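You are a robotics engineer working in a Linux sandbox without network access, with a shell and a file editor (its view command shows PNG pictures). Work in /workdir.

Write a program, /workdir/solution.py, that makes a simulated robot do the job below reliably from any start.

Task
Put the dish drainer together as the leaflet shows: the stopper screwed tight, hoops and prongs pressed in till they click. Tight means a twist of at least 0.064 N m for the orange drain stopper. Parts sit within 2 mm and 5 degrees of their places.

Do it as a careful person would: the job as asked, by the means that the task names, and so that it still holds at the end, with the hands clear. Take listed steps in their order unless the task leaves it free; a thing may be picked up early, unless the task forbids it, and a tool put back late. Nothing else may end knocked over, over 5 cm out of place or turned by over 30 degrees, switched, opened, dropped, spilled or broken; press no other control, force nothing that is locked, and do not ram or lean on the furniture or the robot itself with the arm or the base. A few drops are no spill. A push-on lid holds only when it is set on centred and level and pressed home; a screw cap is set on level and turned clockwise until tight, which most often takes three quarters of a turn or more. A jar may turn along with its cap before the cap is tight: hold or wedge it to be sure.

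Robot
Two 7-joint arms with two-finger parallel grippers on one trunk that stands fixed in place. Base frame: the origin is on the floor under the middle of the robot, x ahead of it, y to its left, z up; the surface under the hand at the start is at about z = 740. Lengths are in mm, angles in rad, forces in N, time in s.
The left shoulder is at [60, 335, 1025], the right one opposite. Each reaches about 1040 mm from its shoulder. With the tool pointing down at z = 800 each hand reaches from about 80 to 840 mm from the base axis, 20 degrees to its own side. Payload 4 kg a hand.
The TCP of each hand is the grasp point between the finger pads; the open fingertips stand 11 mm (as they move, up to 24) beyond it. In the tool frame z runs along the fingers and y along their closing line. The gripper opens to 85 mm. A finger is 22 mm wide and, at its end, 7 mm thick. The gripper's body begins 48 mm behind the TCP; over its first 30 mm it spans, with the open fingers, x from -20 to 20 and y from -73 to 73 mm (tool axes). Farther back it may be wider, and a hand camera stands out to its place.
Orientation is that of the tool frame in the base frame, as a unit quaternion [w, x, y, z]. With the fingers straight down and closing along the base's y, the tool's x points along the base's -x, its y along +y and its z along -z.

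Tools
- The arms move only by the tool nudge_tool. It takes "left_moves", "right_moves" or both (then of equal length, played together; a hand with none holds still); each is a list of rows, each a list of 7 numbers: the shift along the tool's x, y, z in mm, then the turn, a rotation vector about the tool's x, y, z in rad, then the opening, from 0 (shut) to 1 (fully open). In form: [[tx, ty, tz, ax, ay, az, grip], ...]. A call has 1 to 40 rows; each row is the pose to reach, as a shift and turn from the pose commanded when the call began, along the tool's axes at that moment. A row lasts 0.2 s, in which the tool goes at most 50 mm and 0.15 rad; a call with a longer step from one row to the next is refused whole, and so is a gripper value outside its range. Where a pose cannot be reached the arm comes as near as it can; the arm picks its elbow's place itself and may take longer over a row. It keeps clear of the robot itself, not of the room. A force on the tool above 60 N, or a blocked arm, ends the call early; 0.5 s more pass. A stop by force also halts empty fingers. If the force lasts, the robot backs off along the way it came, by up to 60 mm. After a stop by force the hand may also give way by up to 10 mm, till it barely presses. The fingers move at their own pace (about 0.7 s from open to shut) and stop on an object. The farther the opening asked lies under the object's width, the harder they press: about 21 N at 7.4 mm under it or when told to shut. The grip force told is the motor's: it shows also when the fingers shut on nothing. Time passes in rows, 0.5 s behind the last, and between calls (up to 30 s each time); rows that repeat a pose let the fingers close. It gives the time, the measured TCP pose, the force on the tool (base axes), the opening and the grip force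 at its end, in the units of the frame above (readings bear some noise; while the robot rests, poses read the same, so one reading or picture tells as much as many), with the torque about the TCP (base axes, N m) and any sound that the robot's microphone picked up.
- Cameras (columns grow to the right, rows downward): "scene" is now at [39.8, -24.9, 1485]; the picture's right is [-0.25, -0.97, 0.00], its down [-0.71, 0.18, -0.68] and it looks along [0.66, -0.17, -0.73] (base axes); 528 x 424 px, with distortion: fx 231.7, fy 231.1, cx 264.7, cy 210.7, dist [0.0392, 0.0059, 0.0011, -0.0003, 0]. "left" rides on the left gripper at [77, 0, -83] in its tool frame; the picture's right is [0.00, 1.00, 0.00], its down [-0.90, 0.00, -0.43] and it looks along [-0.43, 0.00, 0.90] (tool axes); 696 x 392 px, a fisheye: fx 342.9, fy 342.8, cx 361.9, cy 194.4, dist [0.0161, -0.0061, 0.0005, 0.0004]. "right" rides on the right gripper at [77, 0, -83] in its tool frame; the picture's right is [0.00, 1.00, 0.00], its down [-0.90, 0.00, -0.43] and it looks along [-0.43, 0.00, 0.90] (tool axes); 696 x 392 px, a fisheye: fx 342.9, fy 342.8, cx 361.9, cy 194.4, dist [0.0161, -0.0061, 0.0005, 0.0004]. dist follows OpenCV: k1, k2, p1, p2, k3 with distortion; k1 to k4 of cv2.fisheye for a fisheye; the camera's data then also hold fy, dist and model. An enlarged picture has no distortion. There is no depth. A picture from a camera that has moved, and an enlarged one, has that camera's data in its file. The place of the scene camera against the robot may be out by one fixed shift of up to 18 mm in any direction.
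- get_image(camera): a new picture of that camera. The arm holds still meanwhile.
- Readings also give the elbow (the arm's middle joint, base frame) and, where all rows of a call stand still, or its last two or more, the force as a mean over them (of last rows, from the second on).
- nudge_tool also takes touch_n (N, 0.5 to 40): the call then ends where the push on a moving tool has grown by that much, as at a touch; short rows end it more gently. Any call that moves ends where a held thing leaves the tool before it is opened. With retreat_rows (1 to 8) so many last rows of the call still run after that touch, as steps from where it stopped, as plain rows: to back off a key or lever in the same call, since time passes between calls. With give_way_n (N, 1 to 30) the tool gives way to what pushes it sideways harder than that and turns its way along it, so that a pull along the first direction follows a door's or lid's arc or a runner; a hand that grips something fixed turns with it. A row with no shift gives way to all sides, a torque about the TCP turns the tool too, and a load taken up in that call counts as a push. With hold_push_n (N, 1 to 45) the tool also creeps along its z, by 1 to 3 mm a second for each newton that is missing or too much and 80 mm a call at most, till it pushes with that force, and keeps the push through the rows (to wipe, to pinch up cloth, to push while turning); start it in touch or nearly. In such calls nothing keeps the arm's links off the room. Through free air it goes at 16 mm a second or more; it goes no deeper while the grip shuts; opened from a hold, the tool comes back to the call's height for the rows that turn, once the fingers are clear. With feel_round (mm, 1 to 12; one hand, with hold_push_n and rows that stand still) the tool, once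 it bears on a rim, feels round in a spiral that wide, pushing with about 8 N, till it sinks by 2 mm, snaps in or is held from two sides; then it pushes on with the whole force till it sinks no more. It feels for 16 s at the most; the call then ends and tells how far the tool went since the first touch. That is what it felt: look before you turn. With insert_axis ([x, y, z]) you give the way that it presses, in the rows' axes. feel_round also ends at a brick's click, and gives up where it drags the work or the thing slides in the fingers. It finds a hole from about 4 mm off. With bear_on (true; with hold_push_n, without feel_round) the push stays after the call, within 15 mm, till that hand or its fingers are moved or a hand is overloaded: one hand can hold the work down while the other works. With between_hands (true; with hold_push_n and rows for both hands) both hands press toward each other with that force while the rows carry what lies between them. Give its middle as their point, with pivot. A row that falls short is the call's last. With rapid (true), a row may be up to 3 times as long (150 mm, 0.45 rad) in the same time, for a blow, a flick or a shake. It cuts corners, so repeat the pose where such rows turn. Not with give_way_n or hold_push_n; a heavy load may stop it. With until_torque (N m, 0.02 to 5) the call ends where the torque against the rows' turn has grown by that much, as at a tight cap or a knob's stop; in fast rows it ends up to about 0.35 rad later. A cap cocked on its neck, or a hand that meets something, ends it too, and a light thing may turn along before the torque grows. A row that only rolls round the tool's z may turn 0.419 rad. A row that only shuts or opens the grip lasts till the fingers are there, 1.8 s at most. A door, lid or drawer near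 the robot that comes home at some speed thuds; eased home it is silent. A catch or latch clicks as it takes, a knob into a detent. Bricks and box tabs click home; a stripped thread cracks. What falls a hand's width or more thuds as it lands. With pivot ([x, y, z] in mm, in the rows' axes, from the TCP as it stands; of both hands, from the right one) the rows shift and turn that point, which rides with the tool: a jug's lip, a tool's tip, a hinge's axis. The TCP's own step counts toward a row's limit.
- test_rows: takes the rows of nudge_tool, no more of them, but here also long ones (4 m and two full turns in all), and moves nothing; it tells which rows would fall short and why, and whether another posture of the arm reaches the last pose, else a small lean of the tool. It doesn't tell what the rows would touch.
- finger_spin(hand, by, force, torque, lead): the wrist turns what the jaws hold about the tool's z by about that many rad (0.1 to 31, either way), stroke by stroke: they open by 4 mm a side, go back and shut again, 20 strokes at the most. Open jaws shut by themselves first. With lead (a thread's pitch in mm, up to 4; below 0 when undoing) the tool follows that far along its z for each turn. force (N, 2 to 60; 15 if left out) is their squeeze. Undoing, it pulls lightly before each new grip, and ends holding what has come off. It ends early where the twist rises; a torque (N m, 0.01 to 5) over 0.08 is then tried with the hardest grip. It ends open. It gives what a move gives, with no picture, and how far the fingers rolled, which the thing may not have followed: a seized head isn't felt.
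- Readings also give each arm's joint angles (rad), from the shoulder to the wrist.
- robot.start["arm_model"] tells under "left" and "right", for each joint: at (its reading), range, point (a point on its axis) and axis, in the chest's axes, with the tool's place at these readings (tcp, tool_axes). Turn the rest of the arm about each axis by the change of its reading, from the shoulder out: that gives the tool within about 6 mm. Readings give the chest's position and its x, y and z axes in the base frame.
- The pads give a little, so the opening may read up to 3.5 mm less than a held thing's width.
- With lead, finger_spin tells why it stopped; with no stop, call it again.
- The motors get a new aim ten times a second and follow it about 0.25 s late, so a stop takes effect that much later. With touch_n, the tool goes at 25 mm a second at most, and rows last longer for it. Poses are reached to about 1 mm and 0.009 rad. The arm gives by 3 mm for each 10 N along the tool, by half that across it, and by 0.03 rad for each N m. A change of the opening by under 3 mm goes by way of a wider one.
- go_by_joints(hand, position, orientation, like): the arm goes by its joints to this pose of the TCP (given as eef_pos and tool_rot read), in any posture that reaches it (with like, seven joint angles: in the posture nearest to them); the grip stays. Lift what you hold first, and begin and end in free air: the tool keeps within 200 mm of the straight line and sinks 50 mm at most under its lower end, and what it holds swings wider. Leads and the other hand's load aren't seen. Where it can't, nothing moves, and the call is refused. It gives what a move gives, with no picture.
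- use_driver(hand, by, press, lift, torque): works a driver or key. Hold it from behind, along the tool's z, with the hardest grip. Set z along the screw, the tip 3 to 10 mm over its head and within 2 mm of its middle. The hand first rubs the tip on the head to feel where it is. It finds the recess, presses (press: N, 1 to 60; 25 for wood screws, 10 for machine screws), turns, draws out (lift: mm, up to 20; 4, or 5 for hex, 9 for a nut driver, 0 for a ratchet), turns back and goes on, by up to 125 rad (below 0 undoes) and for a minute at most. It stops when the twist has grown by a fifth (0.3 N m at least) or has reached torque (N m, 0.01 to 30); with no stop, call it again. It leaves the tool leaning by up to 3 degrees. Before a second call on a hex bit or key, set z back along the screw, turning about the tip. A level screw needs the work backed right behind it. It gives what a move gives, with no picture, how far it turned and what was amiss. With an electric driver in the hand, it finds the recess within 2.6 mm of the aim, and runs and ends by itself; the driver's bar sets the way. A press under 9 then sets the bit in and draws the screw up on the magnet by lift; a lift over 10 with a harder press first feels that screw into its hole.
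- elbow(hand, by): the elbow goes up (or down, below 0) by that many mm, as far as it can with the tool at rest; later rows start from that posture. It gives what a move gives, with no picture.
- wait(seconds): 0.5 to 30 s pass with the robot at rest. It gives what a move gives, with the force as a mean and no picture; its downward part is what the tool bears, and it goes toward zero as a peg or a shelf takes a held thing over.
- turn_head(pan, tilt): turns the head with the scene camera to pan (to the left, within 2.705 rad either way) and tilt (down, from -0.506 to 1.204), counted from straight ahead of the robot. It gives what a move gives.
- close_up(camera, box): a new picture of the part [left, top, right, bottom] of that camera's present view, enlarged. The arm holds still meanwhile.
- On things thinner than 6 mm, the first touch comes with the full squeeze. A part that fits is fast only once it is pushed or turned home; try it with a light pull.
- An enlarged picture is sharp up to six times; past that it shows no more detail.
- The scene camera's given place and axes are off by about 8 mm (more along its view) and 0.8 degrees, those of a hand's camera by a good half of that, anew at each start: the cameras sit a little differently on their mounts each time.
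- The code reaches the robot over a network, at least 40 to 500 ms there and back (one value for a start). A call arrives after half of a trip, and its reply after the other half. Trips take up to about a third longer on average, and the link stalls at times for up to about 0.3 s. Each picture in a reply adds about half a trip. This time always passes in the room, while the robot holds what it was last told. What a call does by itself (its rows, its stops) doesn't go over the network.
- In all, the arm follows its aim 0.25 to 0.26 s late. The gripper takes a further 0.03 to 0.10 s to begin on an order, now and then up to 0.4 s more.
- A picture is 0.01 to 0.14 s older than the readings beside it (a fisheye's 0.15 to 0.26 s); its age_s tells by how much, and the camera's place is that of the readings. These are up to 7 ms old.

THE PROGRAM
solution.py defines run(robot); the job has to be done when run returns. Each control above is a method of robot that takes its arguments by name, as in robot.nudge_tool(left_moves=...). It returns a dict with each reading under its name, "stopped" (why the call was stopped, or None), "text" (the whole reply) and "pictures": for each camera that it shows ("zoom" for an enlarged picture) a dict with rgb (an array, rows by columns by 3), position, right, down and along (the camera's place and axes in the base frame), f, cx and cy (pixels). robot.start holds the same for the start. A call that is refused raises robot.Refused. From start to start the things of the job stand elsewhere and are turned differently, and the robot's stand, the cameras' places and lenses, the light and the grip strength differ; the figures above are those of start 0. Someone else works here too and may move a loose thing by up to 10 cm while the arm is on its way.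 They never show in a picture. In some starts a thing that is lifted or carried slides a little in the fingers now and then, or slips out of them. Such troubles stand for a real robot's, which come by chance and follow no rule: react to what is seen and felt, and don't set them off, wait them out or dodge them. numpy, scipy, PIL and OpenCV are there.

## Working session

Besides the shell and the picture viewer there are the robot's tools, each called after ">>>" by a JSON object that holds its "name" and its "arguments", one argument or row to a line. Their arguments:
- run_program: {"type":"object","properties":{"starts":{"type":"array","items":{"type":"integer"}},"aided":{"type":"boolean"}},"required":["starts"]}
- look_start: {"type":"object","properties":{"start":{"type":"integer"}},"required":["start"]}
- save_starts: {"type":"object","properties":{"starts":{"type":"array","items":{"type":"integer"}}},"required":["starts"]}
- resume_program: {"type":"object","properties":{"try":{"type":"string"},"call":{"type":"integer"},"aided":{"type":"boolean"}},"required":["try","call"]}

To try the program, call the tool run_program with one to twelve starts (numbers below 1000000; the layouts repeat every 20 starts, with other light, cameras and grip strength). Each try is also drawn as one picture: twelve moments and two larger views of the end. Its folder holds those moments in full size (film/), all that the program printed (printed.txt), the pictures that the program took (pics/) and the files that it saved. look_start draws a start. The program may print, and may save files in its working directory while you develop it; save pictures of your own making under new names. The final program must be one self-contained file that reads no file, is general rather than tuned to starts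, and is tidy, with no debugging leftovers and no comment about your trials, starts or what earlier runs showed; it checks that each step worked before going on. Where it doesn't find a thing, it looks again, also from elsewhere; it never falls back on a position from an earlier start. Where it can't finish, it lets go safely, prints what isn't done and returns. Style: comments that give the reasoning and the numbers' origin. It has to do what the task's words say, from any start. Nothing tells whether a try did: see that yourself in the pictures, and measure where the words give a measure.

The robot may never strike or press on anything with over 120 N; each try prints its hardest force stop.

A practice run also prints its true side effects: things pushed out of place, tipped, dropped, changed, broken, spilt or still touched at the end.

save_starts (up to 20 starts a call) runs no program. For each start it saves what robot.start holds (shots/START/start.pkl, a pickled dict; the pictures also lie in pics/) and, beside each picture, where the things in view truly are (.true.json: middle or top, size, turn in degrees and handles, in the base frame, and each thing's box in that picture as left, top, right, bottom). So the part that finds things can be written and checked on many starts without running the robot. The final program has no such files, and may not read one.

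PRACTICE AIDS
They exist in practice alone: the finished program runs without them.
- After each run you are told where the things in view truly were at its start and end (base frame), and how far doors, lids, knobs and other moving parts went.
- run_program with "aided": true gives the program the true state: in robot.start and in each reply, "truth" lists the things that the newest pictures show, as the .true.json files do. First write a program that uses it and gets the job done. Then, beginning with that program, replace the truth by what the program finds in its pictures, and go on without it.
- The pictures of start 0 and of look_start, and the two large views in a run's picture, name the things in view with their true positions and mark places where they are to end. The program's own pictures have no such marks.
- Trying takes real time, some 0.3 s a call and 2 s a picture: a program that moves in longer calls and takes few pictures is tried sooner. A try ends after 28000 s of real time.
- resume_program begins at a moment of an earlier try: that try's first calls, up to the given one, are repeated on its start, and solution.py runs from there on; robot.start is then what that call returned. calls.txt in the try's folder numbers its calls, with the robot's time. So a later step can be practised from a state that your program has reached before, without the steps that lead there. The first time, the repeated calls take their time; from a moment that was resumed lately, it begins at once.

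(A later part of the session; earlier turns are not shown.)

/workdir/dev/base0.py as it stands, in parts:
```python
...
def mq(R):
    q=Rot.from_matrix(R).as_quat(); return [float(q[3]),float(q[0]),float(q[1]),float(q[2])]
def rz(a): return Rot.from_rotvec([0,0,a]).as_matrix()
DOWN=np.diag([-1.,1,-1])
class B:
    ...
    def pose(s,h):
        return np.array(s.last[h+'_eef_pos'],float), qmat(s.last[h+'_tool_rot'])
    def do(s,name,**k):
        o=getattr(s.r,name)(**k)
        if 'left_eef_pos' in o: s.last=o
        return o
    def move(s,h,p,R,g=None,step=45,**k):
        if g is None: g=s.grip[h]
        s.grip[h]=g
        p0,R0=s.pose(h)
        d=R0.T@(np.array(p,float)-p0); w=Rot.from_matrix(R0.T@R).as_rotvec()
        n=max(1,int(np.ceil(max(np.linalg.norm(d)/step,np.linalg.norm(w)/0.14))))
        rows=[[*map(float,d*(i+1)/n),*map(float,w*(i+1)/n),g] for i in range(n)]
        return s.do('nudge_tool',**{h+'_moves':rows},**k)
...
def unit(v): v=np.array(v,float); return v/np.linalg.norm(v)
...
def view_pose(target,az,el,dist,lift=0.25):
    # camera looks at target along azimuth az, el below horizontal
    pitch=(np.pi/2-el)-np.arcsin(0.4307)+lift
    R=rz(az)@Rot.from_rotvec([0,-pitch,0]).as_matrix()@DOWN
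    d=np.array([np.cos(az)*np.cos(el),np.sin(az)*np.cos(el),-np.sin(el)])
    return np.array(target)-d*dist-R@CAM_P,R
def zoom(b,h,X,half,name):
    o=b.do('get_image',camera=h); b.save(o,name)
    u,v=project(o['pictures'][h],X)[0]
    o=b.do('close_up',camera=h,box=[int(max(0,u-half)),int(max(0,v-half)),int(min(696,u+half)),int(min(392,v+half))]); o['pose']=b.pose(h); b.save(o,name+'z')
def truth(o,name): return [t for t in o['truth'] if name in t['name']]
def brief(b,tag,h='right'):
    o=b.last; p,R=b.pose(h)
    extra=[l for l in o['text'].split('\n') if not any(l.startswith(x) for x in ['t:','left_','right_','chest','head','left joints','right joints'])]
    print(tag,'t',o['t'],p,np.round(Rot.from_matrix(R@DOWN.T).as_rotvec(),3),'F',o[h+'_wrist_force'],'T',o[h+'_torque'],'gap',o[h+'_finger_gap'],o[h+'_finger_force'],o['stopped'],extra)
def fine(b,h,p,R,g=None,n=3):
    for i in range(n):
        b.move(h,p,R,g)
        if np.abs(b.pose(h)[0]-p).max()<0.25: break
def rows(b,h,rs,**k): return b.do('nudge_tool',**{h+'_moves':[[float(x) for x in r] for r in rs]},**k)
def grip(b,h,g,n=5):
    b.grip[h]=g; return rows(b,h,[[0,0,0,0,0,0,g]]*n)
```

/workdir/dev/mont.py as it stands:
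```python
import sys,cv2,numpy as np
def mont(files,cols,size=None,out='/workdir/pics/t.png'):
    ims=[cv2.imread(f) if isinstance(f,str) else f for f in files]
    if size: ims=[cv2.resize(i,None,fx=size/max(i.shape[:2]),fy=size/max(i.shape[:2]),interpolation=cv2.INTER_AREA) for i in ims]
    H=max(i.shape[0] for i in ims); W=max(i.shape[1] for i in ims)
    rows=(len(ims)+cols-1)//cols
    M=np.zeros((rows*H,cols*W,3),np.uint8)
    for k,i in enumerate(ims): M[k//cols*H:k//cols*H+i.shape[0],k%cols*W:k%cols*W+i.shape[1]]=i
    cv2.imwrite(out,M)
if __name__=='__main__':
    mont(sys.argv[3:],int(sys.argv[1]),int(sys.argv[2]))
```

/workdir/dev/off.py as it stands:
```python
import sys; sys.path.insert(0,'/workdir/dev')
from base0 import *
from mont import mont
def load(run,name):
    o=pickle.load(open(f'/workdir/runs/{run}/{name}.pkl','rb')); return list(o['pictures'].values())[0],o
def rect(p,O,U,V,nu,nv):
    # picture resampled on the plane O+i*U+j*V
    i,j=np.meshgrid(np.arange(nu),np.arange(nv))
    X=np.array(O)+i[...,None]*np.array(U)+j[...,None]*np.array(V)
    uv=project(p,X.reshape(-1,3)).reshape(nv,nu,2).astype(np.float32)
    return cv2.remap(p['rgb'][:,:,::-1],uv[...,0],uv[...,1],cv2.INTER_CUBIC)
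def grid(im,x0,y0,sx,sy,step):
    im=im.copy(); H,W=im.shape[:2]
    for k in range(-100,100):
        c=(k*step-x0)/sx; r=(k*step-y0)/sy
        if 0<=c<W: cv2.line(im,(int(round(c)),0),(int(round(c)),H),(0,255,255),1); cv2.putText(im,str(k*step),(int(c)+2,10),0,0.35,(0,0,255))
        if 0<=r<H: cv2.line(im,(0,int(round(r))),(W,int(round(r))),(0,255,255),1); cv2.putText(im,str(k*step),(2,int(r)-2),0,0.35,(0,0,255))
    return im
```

View /workdir/pics/t.png

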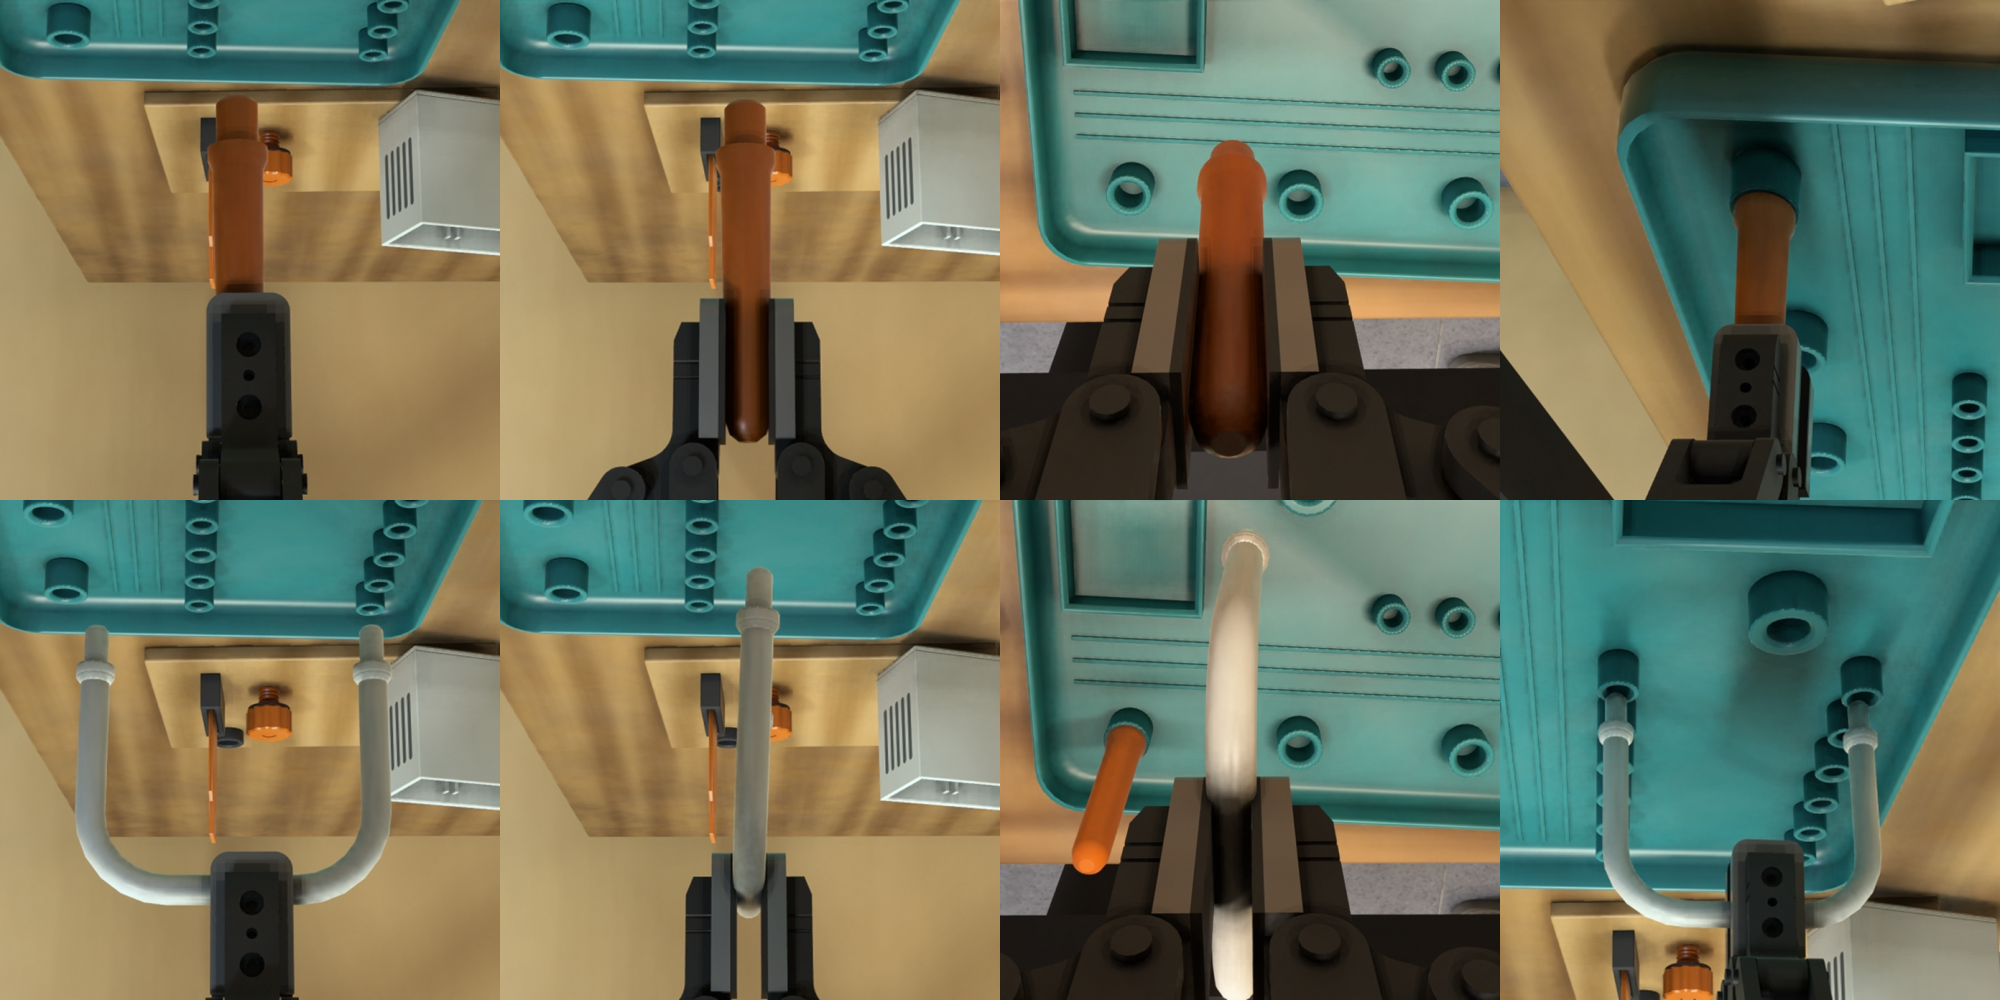

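```bash
cd /workdir
cd dev; python3 - <<'E'
from off import *
ims=[]
p,o=load('005_start3','prongLz'); print(o['pose'][0])
im=rect(p,[400-25,-100,940+20],[0.125,0,0],[0,0,-0.125],400,880); ims.append(grid(im,-25,-20,.125,.125,10))
p,o=load('005_start3','prongL2z')
im=rect(p,[400-25,-100,940+20],[0.125,0,0],[0,0,-0.125],400,880); ims.append(grid(im,-25,-20,.125,.125,10))
p,o=load('005_start3','hoopLz')
im=rect(p,[400-55,-100,940-0],[0.125,0,0],[0,0,-0.125],880,880); ims.append(grid(im,-55,0,.125,.125,10))
cv2.imwrite('../pics/t.png',np.hstack(ims))
E
```

```text
[398.9 105.9 987.3]
```

View /workdir/pics/t.png

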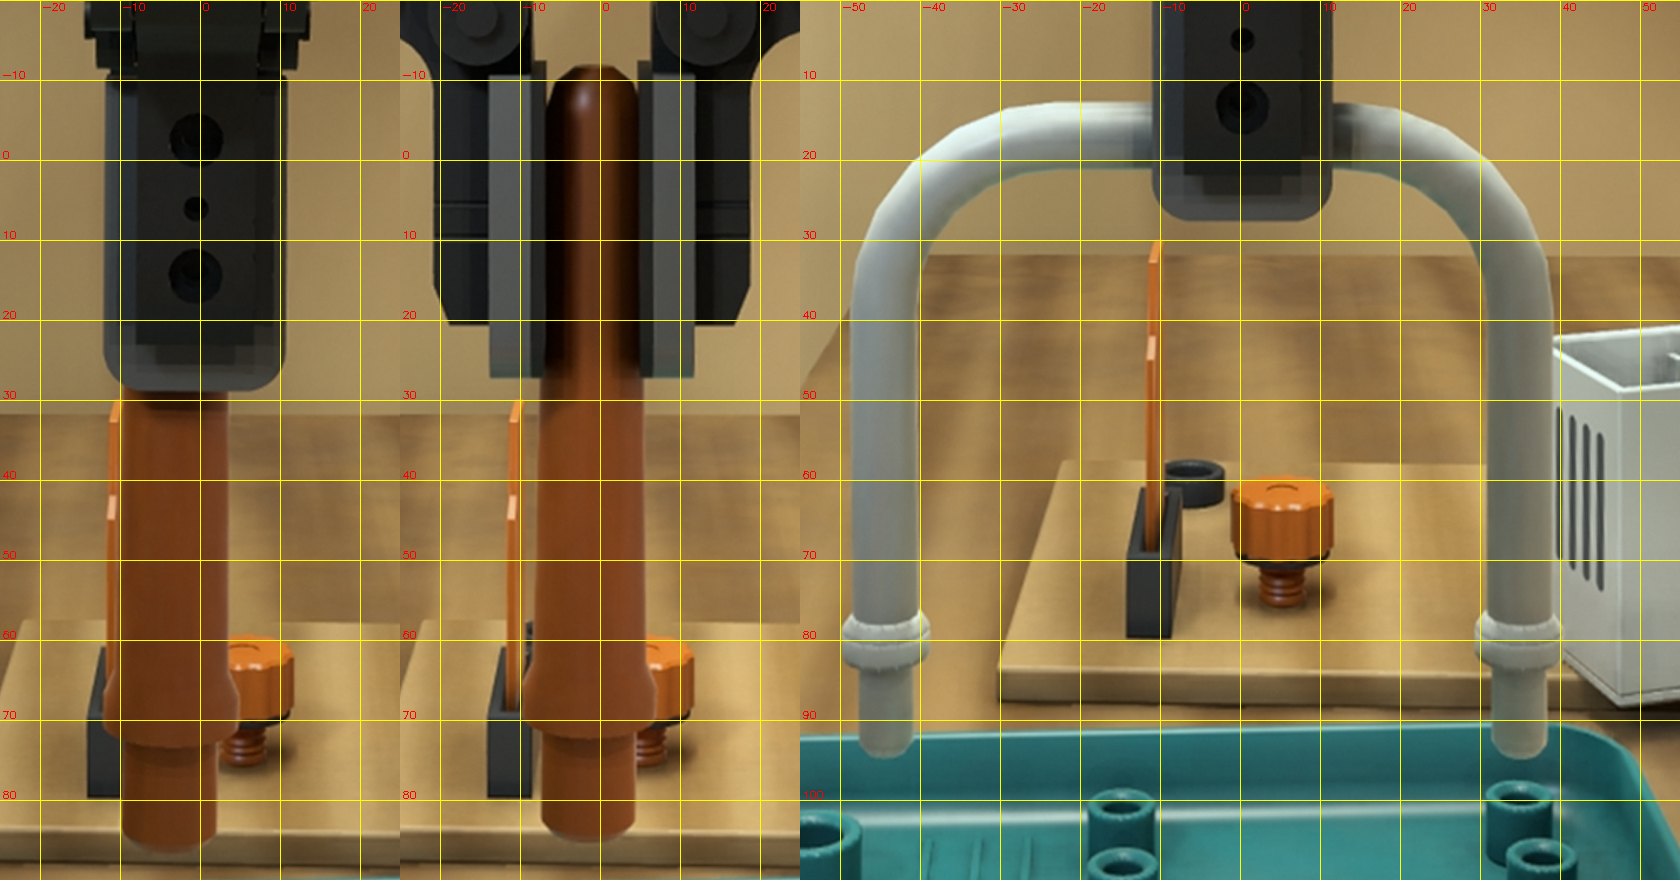

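```bash
cd /workdir
cd dev; python3 - <<'E'
from off import *
d=pickle.load(open('../shots/0/start.pkl','rb'))
for h in ['left','right']:
    m=d['arm_model'][h]; P=np.array(m['point']); A=np.array(m['axis']); q=-np.array(m['at'])
    T=np.eye(4); 
    for i in range(7):
        print(np.round(T[:3,:3]@P[i]+T[:3,3],1),np.round(T[:3,:3]@A[i],3))
        R=Rot.from_rotvec(A[i]*q[i]).as_matrix(); M=np.eye(4); M[:3,:3]=R; M[:3,3]=P[i]-R@P[i]; T=T@M
    print(np.round(T[:3,:3]@m['tcp']+T[:3,3],1)); print(np.round(T[:3,:3]@np.array(m['tool_axes']).T,3))
E
ls -la --time-style=full-iso ../runs/005_start3/solution.py ../runs/005_start3/printed.txt ../runs/005_start3/x.pkl ../solution.py
```

```text
[  60.   330.  -128.4] [ 0.  0. -1.]
[ 60.  335.4   0. ] [-0.  1.  0.]
[ 60.  341.7 210.4] [ 0. -0.  1.]
[ 60.1 335.4 420.8] [-0.  1.  0.]
[ 60.  329.  629.2] [-0.  0.  1.]
[ 60.  328.8 735.1] [0. 1. 0.]
[ 60.  328.7 902.6] [-0.  0.  1.]
[  60.   328.7 1044.6]
[[-1. -0. -0.]
 [ 0. -1.  0.]
 [-0.  0.  1.]]
[  60.  -330.  -128.4] [0. 0. 1.]
[  60.  -335.4   -0. ] [-0.  1.  0.]
[  60.  -341.8  210.4] [-0. -0. -1.]
[  60.1 -335.3  420.8] [ 0.  1. -0.]
[  60.1 -328.9  629.2] [-0. -0. -1.]
[  60.1 -328.8  735.2] [ 0.  1. -0.]
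[  60.2 -328.6  902.6] [-0.  0. -1.]
[  60.3 -328.7 1044.7]
[[-1. -0.  0.]
 [ 0. -1. -0.]
 [ 0. -0.  1.]]
-rw-r--r-- 1 agent agent 7988 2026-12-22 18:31:02.942095867 +0000 ../runs/005_start3/printed.txt
-rw-r--r-- 1 agent agent 6093 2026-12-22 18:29:09.600198699 +0000 ../runs/005_start3/solution.py
-rw-r--r-- 1 agent agent    5 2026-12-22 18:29:26.571032787 +0000 ../runs/005_start3/x.pkl
-rw-r--r-- 1 agent agent 6093 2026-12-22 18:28:50.697586939 +0000 ../solution.py
```

```bash
cd /workdir
cat >> dev/base0.py <<'E'
def ry(a): return Rot.from_rotvec([0,a,0]).as_matrix()
SH=np.array([60,-335,1024.8])
def ik(p,R,sw=0.3):
    W=np.array(p)-R[:,2]*309.5; d=W-SH; L=np.linalg.norm(d); u=d/L
    a=(420.8**2-314.4**2+L*L)/(2*L); h=np.sqrt(420.8**2-a*a)
    up=unit(np.array([0,0,1.])-u*u[2]); side=np.cross(u,up)
    E=SH+a*u+h*(np.cos(sw)*up+np.sin(sw)*side)
    e=unit(E-SH); q1=np.arctan2(e[1],e[0]); q2=np.arccos(e[2]); M=rz(q1)@ry(q2)
    f=M.T@unit(W-E); q3=-np.arctan2(f[1],f[0]); q4=np.arccos(f[2]); M=M@rz(-q3)@ry(q4)
    g=M.T@R[:,2]; q5=-np.arctan2(g[1],g[0]); q6=np.arccos(g[2]); M=M@rz(-q5)@ry(q6)
    x=-M.T@R[:,0]; q7=-np.arctan2(x[1],x[0])
    return np.array([q1,q2,q3,q4,q5,q6,q7])
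def goj(b,p,R,sw=0.3):
    q=ik(p,R,sw); t=b.last['t']
    o=b.do('go_by_joints',hand='right',position=[float(x) for x in p],orientation=mq(R),like=[float(x) for x in q])
    print('goj dt',round(o['t']-t,1),np.round(q,2),np.round(np.array(o['right_joint angles'])-q,2),np.round(b.pose('right')[0]-p,1))
E
cat dev/base0.py > solution.py; cat >> solution.py <<'E'
def run(robot):
    b=B(robot); s=robot.start; h='right'
    base=np.array([391.2,-167,0]); Rb=rz(np.radians(86.07))
    def W(x,y,z): return base+Rb@[x,y,z]
    b.move('left',*view_pose([400,-180,900],-np.pi/2,0.25,470,0.0))
    def side(name,dz,z=940):
        goj(b,[400,-180,z],rz(np.radians(-180))@DOWN); zoom(b,'left',np.array([400,-180,z-dz]),58,name+'L')
        zoom(b,h,np.array([400,-180,z-dz]),110,name+'R')
        goj(b,[400,-180,z],rz(np.radians(-90))@DOWN); zoom(b,'left',np.array([400,-180,z-dz]),58,name+'L2')
    def tr(n):
        o=b.do('get_image',camera='scene'); print([(t['centre'],t['yaw'],t['tilt']) for t in truth(o,n)+truth(o,'base')])
    R=rz(np.radians(-178))@DOWN
    goj(b,[411,-423,900],R); grip(b,h,0.42,1)
    fine(b,h,[411,-423,786],R); brief(b,'at'); grip(b,h,0,1); brief(b,'gripped')
    b.move(h,[411,-423,900],R); side('stop',25)
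    t=W(43,-43.8,0); R=rz(np.radians(-100))@DOWN
    goj(b,t+[0,0,850],R); fine(b,h,t+[0,0,798],R); brief(b,'hover')
    rows(b,h,[[0,0,10,0,0,0,0]],touch_n=4); brief(b,'touch')
    b.do('finger_spin',hand=h,by=20,force=25,torque=0.08,lead=2.5); brief(b,'spin'); tr('stopper')
    b.do('finger_spin',hand=h,by=10,force=25,torque=0.08,lead=2.5); brief(b,'spin'); tr('stopper')
    b.grip[h]=0.45
    b.move(h,t+[0,0,900],b.pose(h)[1]); tr('stopper')
    # holder
    R=rz(np.radians(72-270))@DOWN
    goj(b,[516,-391,920],R); grip(b,h,0.8,1); fine(b,h,[516,-391,815],R); brief(b,'at'); grip(b,h,0,1); brief(b,'gripped')
    b.move(h,[516,-391,940],R); side('holder',30)
    o=b.do('get_image',camera='scene'); t=truth(o,'base')[0]
    t=W(108,-34.2,0); R=rz(np.radians(86.07-270))@DOWN
    goj(b,t+[0,0,900],R); fine(b,h,t+[0,0,828],R); brief(b,'hover'); zoom(b,h,t+[0,0,760],110,'hholder')
    rows(b,h,[[0,0,25,0,0,0,0]],touch_n=6); brief(b,'touch')
    rows(b,h,[[0,0,0,0,0,0,0]]*3,hold_push_n=15,feel_round=3); brief(b,'feel')
    grip(b,h,0.7,1); b.move(h,t+[0,0,940],R); tr('holder')
    b.move(h,*view_pose(t+[0,0,800],np.radians(-183.93),np.pi/2,200,0.15)); zoom(b,h,t+[0,0,800],85,'holdertop')
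    # divider
    R=rz(np.radians(-88))@DOWN
    goj(b,[379,-424,930],R); grip(b,h,0.2,1); fine(b,h,[379,-424,845],R); brief(b,'at'); grip(b,h,0,1); brief(b,'gripped')
    b.move(h,[379,-424,880],R,step=10); b.move(h,[379,-424,960],R); side('div',50,960)
    R=rz(np.radians(86.07-180))@DOWN
    goj(b,t+[0,0,950],R); fine(b,h,t+[0,0,918],R); brief(b,'hover'); zoom(b,h,t+[0,0,810],90,'hdiv')
    for i in range(8):
        rows(b,h,[[0,0,10,0,0,0,0]],touch_n=3); brief(b,'touch')
        if b.last['stopped']: break
    zoom(b,h,t+[0,0,810],90,'hdiv2'); tr('divider')
E
```

```text
(no output)
```

>>> {"name": "run_program", "arguments": {
  "starts": [3],
  "aided": true
}}

```text
start 3: the program ran to its end; ended at 223 s after 84 calls; force stops 0; side effects: drainer divider is still touched; picture: runs/006_start3/film.png
truly, at the start (base frame, mm): teal drainer base middle [391.0, -167.0, 751.0], turned 86.0 degrees; white cutlery holder middle [516.0, -391.0, 785.0], turned 72.0 degrees; orange cutlery divider middle [379.0, -424.0, 793.0], turned -88.0 degrees; white plate hoop middle [447.0, 266.0, 791.0], turned -76.0 degrees; white plate hoop middle [457.0, 225.0, 791.0], turned -76.0 degrees; white plate hoop middle [466.0, 185.0, 791.0], turned -76.0 degrees; white plate hoop middle [476.0, 144.0, 791.0], turned -76.0 degrees; white plate hoop middle [486.0, 103.0, 791.0], turned -76.0 degrees; white plate hoop middle [496.0, 62.0, 791.0], turned -76.0 degrees; orange glass prong middle [358.0, 229.0, 797.0], turned 104.0 degrees; orange glass prong middle [372.0, 171.0, 797.0], turned 104.0 degrees; orange glass prong middle [386.0, 113.0, 797.0], turned 104.0 degrees; orange glass prong middle [400.0, 54.0, 797.0], turned 104.0 degrees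; orange drain stopper middle [411.0, -423.0, 763.0], turned 82.0 degrees; dish cloth middle [416.0, 494.0, 740.0], its own corners [[289.0, 624.0, 741.0], [284.0, 375.0, 741.0], [537.0, 368.0, 741.0], [541.0, 617.0, 741.0]], 100% lying open; hoop board middle [437.0, 156.0, 750.0], turned -76.0 degrees
truly, at the end (base frame, mm): teal drainer base middle [389.0, -163.0, 751.0], turned 83.0 degrees; white cutlery holder middle [436.0, -61.0, 781.0], turned 83.0 degrees; orange cutlery divider middle [433.0, -61.0, 855.0], turned -94.0 degrees; white plate hoop middle [447.0, 266.0, 791.0], turned -76.0 degrees; white plate hoop middle [457.0, 225.0, 791.0], turned -76.0 degrees; white plate hoop middle [466.0, 185.0, 791.0], turned -76.0 degrees; white plate hoop middle [476.0, 144.0, 791.0], turned -76.0 degrees; white plate hoop middle [486.0, 103.0, 791.0], turned -76.0 degrees; white plate hoop middle [496.0, 62.0, 791.0], turned -76.0 degrees; orange glass prong middle [358.0, 229.0, 797.0], turned 104.0 degrees; orange glass prong middle [372.0, 171.0, 797.0], turned 104.0 degrees; orange glass prong middle [386.0, 113.0, 797.0], turned 104.0 degrees; orange glass prong middle [400.0, 54.0, 797.0], turned 104.0 degrees; orange drain stopper middle [439.0, -126.0, 760.0], turned 167.0 degrees; hoop board middle [437.0, 156.0, 750.0], turned -76.0 degrees; dish drainer leaflet middle [810.0, -115.0, 873.0], turned -103.0 degrees
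.5] [0.009 0.    3.074] F [0.3, 0.6, -0.6] T [0.01, 0.02, 0.02] gap 47.9 38.7 None []
touch t 164.0 [432.8 -62.1 823.8] [9.000e-03 3.000e-03 3.074e+00] F [-1.0, 0.4, 1.6] T [-0.05, 0.02, -0.02] gap 47.9 38.1 stopped in row 1 (right hand): the force on the tool changed by as much as was asked; the commanded pose now lies on the row's line, as far along as the tool got ["stopped in row 1 (right hand): the force on the tool changed by as much as was asked; the commanded pose now lies on the row's line, as far along as the tool got"]
feel t 173.9 [435.9 -59.2 810.7] [3.000e-03 9.000e-03 3.025e+00] F [0.4, -0.2, 1.2] T [0.02, 0.05, -0.01] gap 47.9 38.8 stopped in row 3 (right hand): it sank and bears again, or is held from two sides; the commanded pose is now the measured one ['the right tool went since the first touch: [2.7, 2.7, -12.7]', 'stopped in row 3 (right hand): it sank and bears again, or is held from two sides; the commanded pose is now the measured one']
[([436.0, -60.0, 781.0], 83.0, 0), ([389.0, -163.0, 751.0], 83.0, 0)]
goj dt 10.3 [-1.03  0.31 -0.95  2.04  0.31  0.94  1.52] [ 0.03  0.02  0.06 -0.02  0.01 -0.    0.02] [-0.2  0.2 -0.1]
at t 193.2 [ 378.8 -424.7  845.1] [-0.002 -0.002 -1.537] F [1.0, -0.5, 0.1] T [0.03, 0.03, -0.02] gap 17.3 0.0 None []
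gripped t 194.4 [ 379.  -424.8  843.8] [ 0.    -0.002 -1.537] F [-0.5, 0.6, 0.9] T [0.05, -0.04, 0.02] gap 2.8 32.3 None []
goj dt 7.6 [-0.22  0.34 -0.84  1.86  0.29  1.07 -0.74] [ 0.02  0.01  0.05 -0.02 -0.   -0.    0.03] [-0.2 -0.2 -0.1]
goj dt 7.2 [-0.22  0.34 -0.84  1.86  0.29  1.07  0.83] [ 0.01  0.02  0.02 -0.01  0.01 -0.    0.01] [ 0.1  0.2 -0.1]
goj dt 2.9 [ 0.25  0.5  -0.58  1.6   0.3   1.13  0.6 ] [-0.    0.01  0.01 -0.    0.   -0.01  0.01] [ 0.5  0.1 -0.7]
hover t 217.9 [433.2 -60.8 917.8] [-0.009 -0.    -1.64 ] F [0.2, 0.4, 0.5] T [0.0, 0.05, 0.03] gap 2.8 32.8 None []
touch t 219.9 [433.3 -61.1 908.1] [-0.009 -0.    -1.639] F [-0.4, 0.4, -1.3] T [0.05, 0.01, 0.03] gap 2.8 33.0 None []
touch t 221.2 [433.3 -61.2 906. ] [-0.009 -0.    -1.64 ] F [-0.2, -0.3, 0.5] T [0.02, -0.02, 0.03] gap 2.8 33.1 stopped in row 1 (right hand): the force on the tool changed by as much as was asked; the commanded pose now lies on the row's line, as far along as the tool got ["stopped in row 1 (right hand): the force on the tool changed by as much as was asked; the commanded pose now lies on the row's line, as far along as the tool got"]
[([433.0, -61.0, 855.0], -94.0, 0), ([389.0, -163.0, 751.0], 83.0, 0)]
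```

```bash
cd /workdir/runs/006_start3; cut -c1-420 printed.txt | head -26 | sed 's/the commanded pose now lies.*//' ;  python3 ../../dev/mont.py 4 480 my_stop{L,R}z_zoom.png my_holder{L,L2,R,top}z_zoom.png my_hholderz_zoom.png my_div{L,L2,R}z_zoom.png my_hdiv{,2}z_zoom.png
```

```text
goj dt 8.3 [-0.81  0.4  -0.74  2.    0.35  0.87 -0.09] [ 0.    0.02  0.02 -0.02  0.01  0.    0.02] [0.4 0.1 0.6]
at t 16.3 [ 411.4 -421.7  786.1] [-0.006 -0.    -3.108] F [0.4, 0.0, -0.4] T [-0.04, 0.02, 0.01] gap 35.9 0.1 None []
gripped t 17.5 [ 411.3 -422.1  785.7] [-0.006 -0.    -3.108] F [0.5, 1.1, -0.6] T [0.06, 0.0, 0.03] gap 26.3 38.9 None []
goj dt 2.9 [-0.18  0.36 -0.8   1.9   0.3   1.   -0.75] [ 0.01  0.01  0.04 -0.01 -0.   -0.01  0.03] [-0.2  0.1 -0.3]
goj dt 7.2 [-0.18  0.36 -0.8   1.9   0.3   1.    0.82] [ 0.    0.02  0.02 -0.01  0.01 -0.    0.01] [0.  0.3 0. ]
goj dt 2.8 [ 0.14  0.59 -0.53  1.85  0.4   0.82  0.52] [-0.01  0.01  0.   -0.01  0.01 -0.01  0.01] [-0.1  0.3 -0.8]
hover t 35.0 [ 438.4 -127.4  797.4] [-0.005 -0.005 -1.751] F [-0.3, -0.2, 0.0] T [0.03, -0.01, -0.02] gap 26.0 38.4 None []
touch t 36.5 [ 438.6 -127.4  788.9] [-0.005 -0.005 -1.749] F [0.0, 0.7, 1.1] T [-0.03, -0.01, -0.03] gap 26.0 38.8 stopped in row 1 (right hand): the force on the tool changed by as much as was asked; 
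spin t 101.9 [ 438.6 -126.6  783.9] [ 0.01   0.014 -0.192] F [0.0, -0.7, -0.1] T [-0.01, 0.02, 0.0] gap 39.4 0.1 None ['fingers rolled: 17.279', 'strokes: 6']
[([438.0, -126.0, 761.0], -101.0, 0), ([389.0, -165.0, 751.0], 85.0, 0)]
spin t 126.4 [ 439.  -126.1  784.1] [ 0.004 -0.004  1.343] F [-1.3, -0.3, -0.6] T [0.0, -0.01, -0.02] gap 38.0 0.2 the twist at the wrist rose to the torque asked for ['fingers rolled: 1.257', 'strokes: 3', 'stopped: the twist at the wrist rose to the torque asked for']
[([439.0, -126.0, 760.0], 166.0, 0), ([388.0, -162.0, 751.0], 82.0, 0)]
[([439.0, -126.0, 760.0], 166.0, 0), ([388.0, -162.0, 751.0], 82.0, 0)]
goj dt 5.6 [-0.49  0.53 -0.56  1.66  0.32  1.04 -0.48] [-0.01  0.02  0.   -0.02  0.01  0.    0.02] [ 0.4 -0.1  0.2]
at t 138.6 [ 515.7 -391.8  814.4] [0.009 0.006 2.826] F [0.1, 1.1, 0.5] T [-0.01, 0.02, -0.01] gap 67.8 0.0 None []
gripped t 140.5 [ 515.8 -391.9  814.8] [0.006 0.006 2.826] F [-0.2, -0.8, 0.7] T [0.05, -0.01, -0.02] gap 47.9 38.9 None []
goj dt 1.9 [-0.18  0.36 -0.8   1.9   0.3   1.   -0.75] [-0.01  0.02  0.   -0.02  0.02  0.01  0.  ] [-0.8  0.3  0.5]
goj dt 7.2 [-0.18  0.36 -0.8   1.9   0.3   1.    0.82] [-0.01  0.02  0.   -0.01  0.02 -0.    0.  ] [ 0.   0.  -0.4]
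goj dt 7.6 [ 0.28  0.56 -0.54  1.68  0.33  0.99 -1.  ] [ 0.02 -0.    0.06 -0.   -0.03 -0.01  0.04] [ 0.1 -0.7 -0.1]
hover t 161.8 [432.3 -62.1 827.5] [0.009 0.    3.074] F [0.3, 0.6, -0.6] T [0.01, 0.02, 0.02] gap 47.9 38.7 None []
touch t 164.0 [432.8 -62.1 823.8] [9.000e-03 3.000e-03 3.074e+00] F [-1.0, 0.4, 1.6] T [-0.05, 0.02, -0.02] gap 47.9 38.1 stopped in row 1 (right hand): the force on the tool changed by as much as was asked; 
feel t 173.9 [435.9 -59.2 810.7] [3.000e-03 9.000e-03 3.025e+00] F [0.4, -0.2, 1.2] T [0.02, 0.05, -0.01] gap 47.9 38.8 stopped in row 3 (right hand): it sank and bears again, or is held from two sides; the commanded pose is now the measured one ['the right tool went since the first touch: [2.7, 2.7, -12.7]', 'stopped in row 3 (right hand): it sank and bears again, or is held from two sides; the commanded pose is now
[([436.0, -60.0, 781.0], 83.0, 0), ([389.0, -163.0, 751.0], 83.0, 0)]
goj dt 10.3 [-1.03  0.31 -0.95  2.04  0.31  0.94  1.52] [ 0.03  0.02  0.06 -0.02  0.01 -0.    0.02] [-0.2  0.2 -0.1]
at t 193.2 [ 378.8 -424.7  845.1] [-0.002 -0.002 -1.537] F [1.0, -0.5, 0.1] T [0.03, 0.03, -0.02] gap 17.3 0.0 None []
gripped t 194.4 [ 379.  -424.8  843.8] [ 0.    -0.002 -1.537] F [-0.5, 0.6, 0.9] T [0.05, -0.04, 0.02] gap 2.8 32.3 None []
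```

View /workdir/pics/t.png

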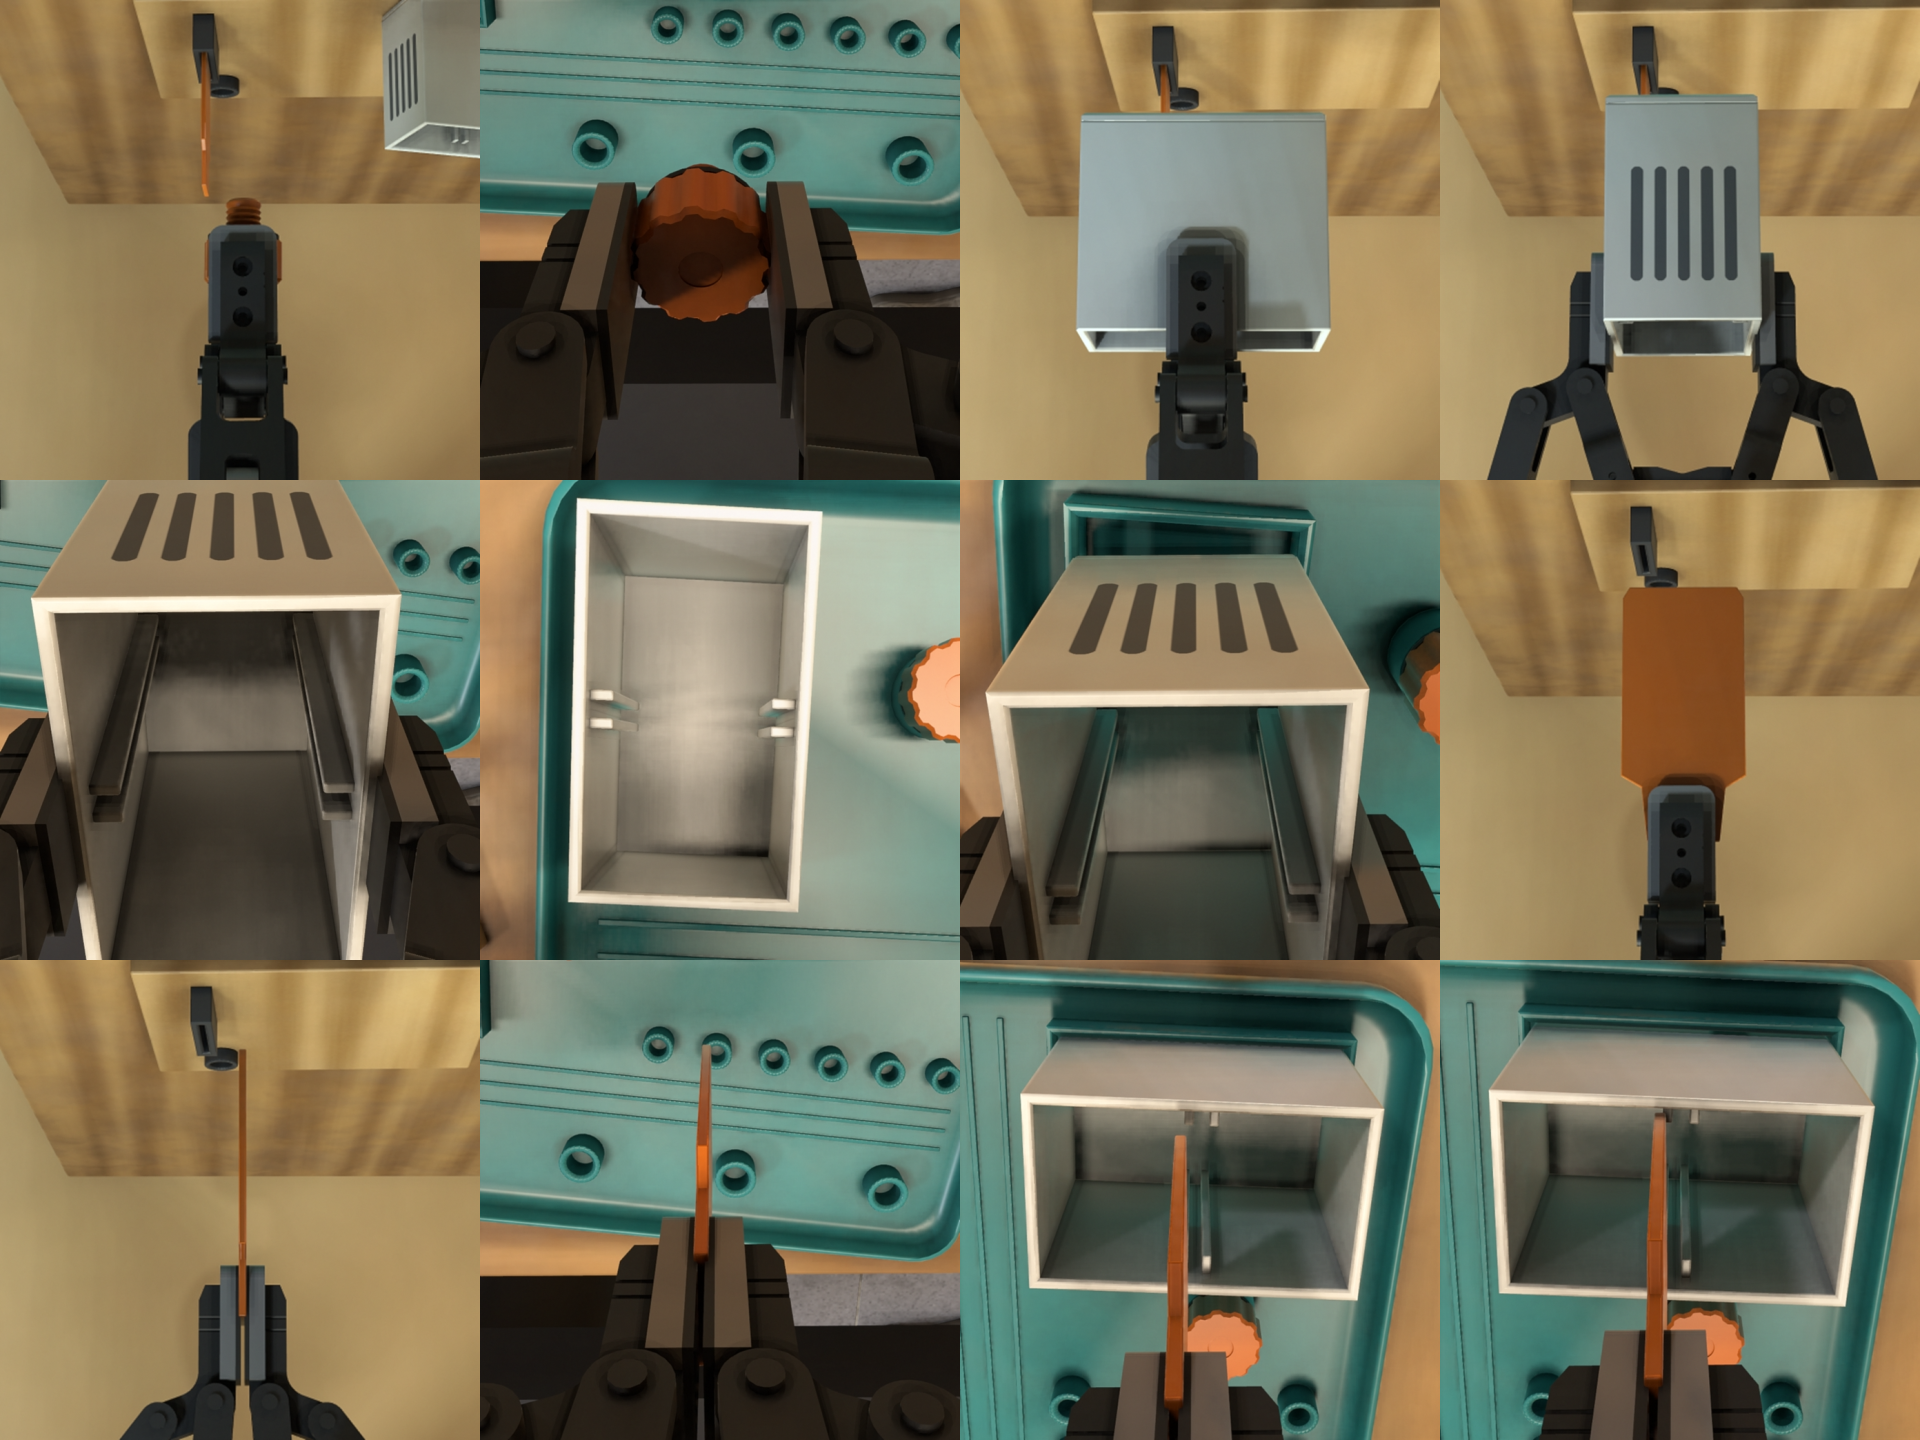

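```bash
cd /workdir
grep -n "spin" -A1 runs/006_start3/calls.txt
cat dev/base0.py > solution.py; cat >> solution.py <<'E'
def run(robot):
    b=B(robot); s=robot.start; h='right'
    def tr(n):
        o=b.do('get_image',camera='scene'); print([(t['centre'],t['yaw'],t['tilt']) for t in truth(o,n)+truth(o,'base')])
    print(s['text'])
    p,R=b.pose(h)
    rows(b,h,[[0,0,0,0,0,-0.2*i,0.45] for i in range(1,9)]); 
    b.do('wait',seconds=2); brief(b,'free')
    grip(b,h,0,1); b.do('wait',seconds=2); brief(b,'grip')
    for i in range(14):
        rows(b,h,[[0,0,0.03,0,0,0.1,0]]*8); brief(b,'turn')
        if i%2: tr('stopper')
    for i in range(6):
        rows(b,h,[[0,0,0,0,0,0.05,0]]*8,hold_push_n=12); brief(b,'pturn')
        b.do('wait',seconds=2); brief(b,'wait')
        tr('stopper')
E
```

```text
22:22 101.9 s finger_spin
23-23 102.2 s get_image
24:24 126.4 s finger_spin
25-25 126.6 s get_image
```

>>> {"name": "resume_program", "arguments": {
  "try": "runs/006_start3",
  "call": 22,
  "aided": true
}}

```text
start 3: the program ran to its end; ended at 182 s after 43 calls; force stops 0; side effects: drainer plug is still touched; picture: runs/007_start3/film.png
truly, at the start (base frame, mm): teal drainer base middle [391.0, -167.0, 751.0], turned 86.0 degrees; white cutlery holder middle [516.0, -391.0, 785.0], turned 72.0 degrees; orange cutlery divider middle [379.0, -424.0, 793.0], turned -88.0 degrees; white plate hoop middle [447.0, 266.0, 791.0], turned -76.0 degrees; white plate hoop middle [457.0, 225.0, 791.0], turned -76.0 degrees; white plate hoop middle [466.0, 185.0, 791.0], turned -76.0 degrees; white plate hoop middle [476.0, 144.0, 791.0], turned -76.0 degrees; white plate hoop middle [486.0, 103.0, 791.0], turned -76.0 degrees;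 white plate hoop middle [496.0, 62.0, 791.0], turned -76.0 degrees; orange glass prong middle [358.0, 229.0, 797.0], turned 104.0 degrees; orange glass prong middle [372.0, 171.0, 797.0], turned 104.0 degrees; orange glass prong middle [386.0, 113.0, 797.0], turned 104.0 degrees; orange glass prong middle [400.0, 54.0, 797.0], turned 104.0 degrees; orange drain stopper middle [411.0, -423.0, 763.0], turned 82.0 degrees; dish cloth middle [416.0, 494.0, 740.0], its own corners [[289.0, 624.0, 741.0], [284.0, 375.0, 741.0], [537.0, 368.0, 741.0], [541.0, 617.0, 741.0]], 100% lying open; hoop board middle [437.0, 156.0, 750.0], turned -76.0 degrees
truly, at the end (base frame, mm): teal drainer base middle [389.0, -163.0, 751.0], turned 83.0 degrees; white cutlery holder middle [516.0, -391.0, 785.0], turned 72.0 degrees; white plate hoop middle [447.0, 266.0, 791.0], turned -76.0 degrees; white plate hoop middle [457.0, 225.0, 791.0], turned -76.0 degrees; white plate hoop middle [466.0, 185.0, 791.0], turned -76.0 degrees; white plate hoop middle [476.0, 144.0, 791.0], turned -76.0 degrees; white plate hoop middle [486.0, 103.0, 791.0], turned -76.0 degrees; white plate hoop middle [496.0, 62.0, 791.0], turned -76.0 degrees; orange glass prong middle [358.0, 229.0, 797.0], turned 104.0 degrees; orange glass prong middle [372.0, 171.0, 797.0], turned 104.0 degrees; orange glass prong middle [386.0, 113.0, 797.0], turned 104.0 degrees; orange glass prong middle [400.0, 54.0, 797.0], turned 104.0 degrees; orange drain stopper middle [439.0, -127.0, 760.0], turned 163.0 degrees; hoop board middle [437.0, 156.0, 750.0], turned -76.0 degrees; fittings board middle [440.0, -457.0, 754.0], turned -88.0 degrees; dish drainer leaflet middle [810.0, -115.0, 873.0], turned -103.0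 degrees
0.311] F [0.2, 0.1, -0.2] T [-0.02, -0.06, -0.03] gap 25.3 38.2 None []
turn t 142.1 [ 438.7 -126.8  783.3] [0.008 0.002 0.214] F [0.2, -0.1, 0.3] T [-0.06, -0.26, 0.0] gap 25.3 38.8 None []
[([439.0, -127.0, 760.0], -169.0, 0), ([389.0, -164.0, 751.0], 83.0, 0)]
turn t 145.0 [ 438.6 -126.6  783.2] [0.008 0.004 0.116] F [-1.0, -0.7, 0.2] T [-0.06, -0.21, -0.03] gap 25.3 38.6 None []
turn t 147.3 [ 438.  -127.3  783.1] [0.008 0.004 0.014] F [0.0, 0.5, -0.8] T [-0.05, -0.07, -0.02] gap 25.3 38.6 None []
[([438.0, -127.0, 760.0], 180.0, 0), ([388.0, -164.0, 751.0], 83.0, 0)]
pturn t 150.1 [ 438.2 -127.2  783. ] [ 0.006  0.004 -0.038] F [-2.3, -1.2, 11.3] T [-0.1, 0.07, 0.04] gap 25.3 38.7 None []
wait t 152.9 [ 438.3 -127.2  783. ] [ 0.006  0.004 -0.038] F [-2.0, -1.1, 11.9] T [-0.03, 0.08, 0.02] gap 25.3 39.0 None []
[([438.0, -127.0, 760.0], 177.0, 0), ([388.0, -164.0, 751.0], 83.0, 0)]
pturn t 155.7 [ 438.4 -127.1  783. ] [ 0.008  0.004 -0.088] F [-1.9, -1.3, 11.5] T [-0.03, 0.04, 0.1] gap 25.3 38.6 None []
wait t 158.5 [ 438.5 -127.1  783. ] [ 0.008  0.002 -0.088] F [-0.8, -0.7, 11.4] T [-0.07, 0.04, 0.07] gap 25.3 39.1 None []
[([438.0, -127.0, 760.0], 174.0, 0), ([388.0, -164.0, 751.0], 83.0, 0)]
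pturn t 161.3 [ 438.5 -127.   783.2] [ 0.008  0.006 -0.14 ] F [-2.4, -0.6, 11.0] T [-0.07, 0.1, 0.05] gap 25.3 38.8 None []
wait t 164.2 [ 438.6 -127.   783.2] [ 0.008  0.006 -0.14 ] F [-2.9, -0.8, 10.9] T [-0.07, 0.07, 0.04] gap 25.3 39.1 None []
[([438.0, -127.0, 760.0], 171.0, 0), ([388.0, -164.0, 751.0], 83.0, 0)]
pturn t 166.9 [ 438.6 -127.   783.1] [ 0.008  0.006 -0.184] F [-2.0, -2.6, 13.2] T [-0.09, 0.09, 0.09] gap 25.3 38.7 None []
wait t 169.7 [ 438.6 -126.9  783.1] [ 0.008  0.006 -0.184] F [-1.2, -0.9, 10.9] T [-0.08, 0.12, 0.06] gap 25.3 38.6 None []
[([439.0, -127.0, 760.0], 169.0, 0), ([388.0, -164.0, 751.0], 83.0, 0)]
pturn t 172.5 [ 438.6 -126.9  783.1] [ 0.008  0.004 -0.235] F [-0.3, -0.2, 10.6] T [-0.05, 0.08, 0.1] gap 25.3 39.2 None []
wait t 175.3 [ 438.7 -126.8  783.1] [ 0.008  0.004 -0.235] F [-1.7, -1.6, 11.0] T [-0.06, 0.11, 0.1] gap 25.3 38.8 None []
[([439.0, -127.0, 760.0], 166.0, 0), ([388.0, -163.0, 751.0], 83.0, 0)]
pturn t 178.2 [ 438.7 -126.8  783.1] [ 0.008  0.006 -0.289] F [-0.6, -2.2, 11.2] T [-0.11, 0.09, 0.13] gap 25.3 38.4 None []
wait t 180.9 [ 438.8 -126.8  783.1] [ 0.008  0.006 -0.289] F [-0.3, -0.6, 10.2] T [-0.09, 0.05, 0.07] gap 25.3 39.2 None []
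[([439.0, -127.0, 760.0], 163.0, 0), ([389.0, -163.0, 751.0], 83.0, 0)]
```

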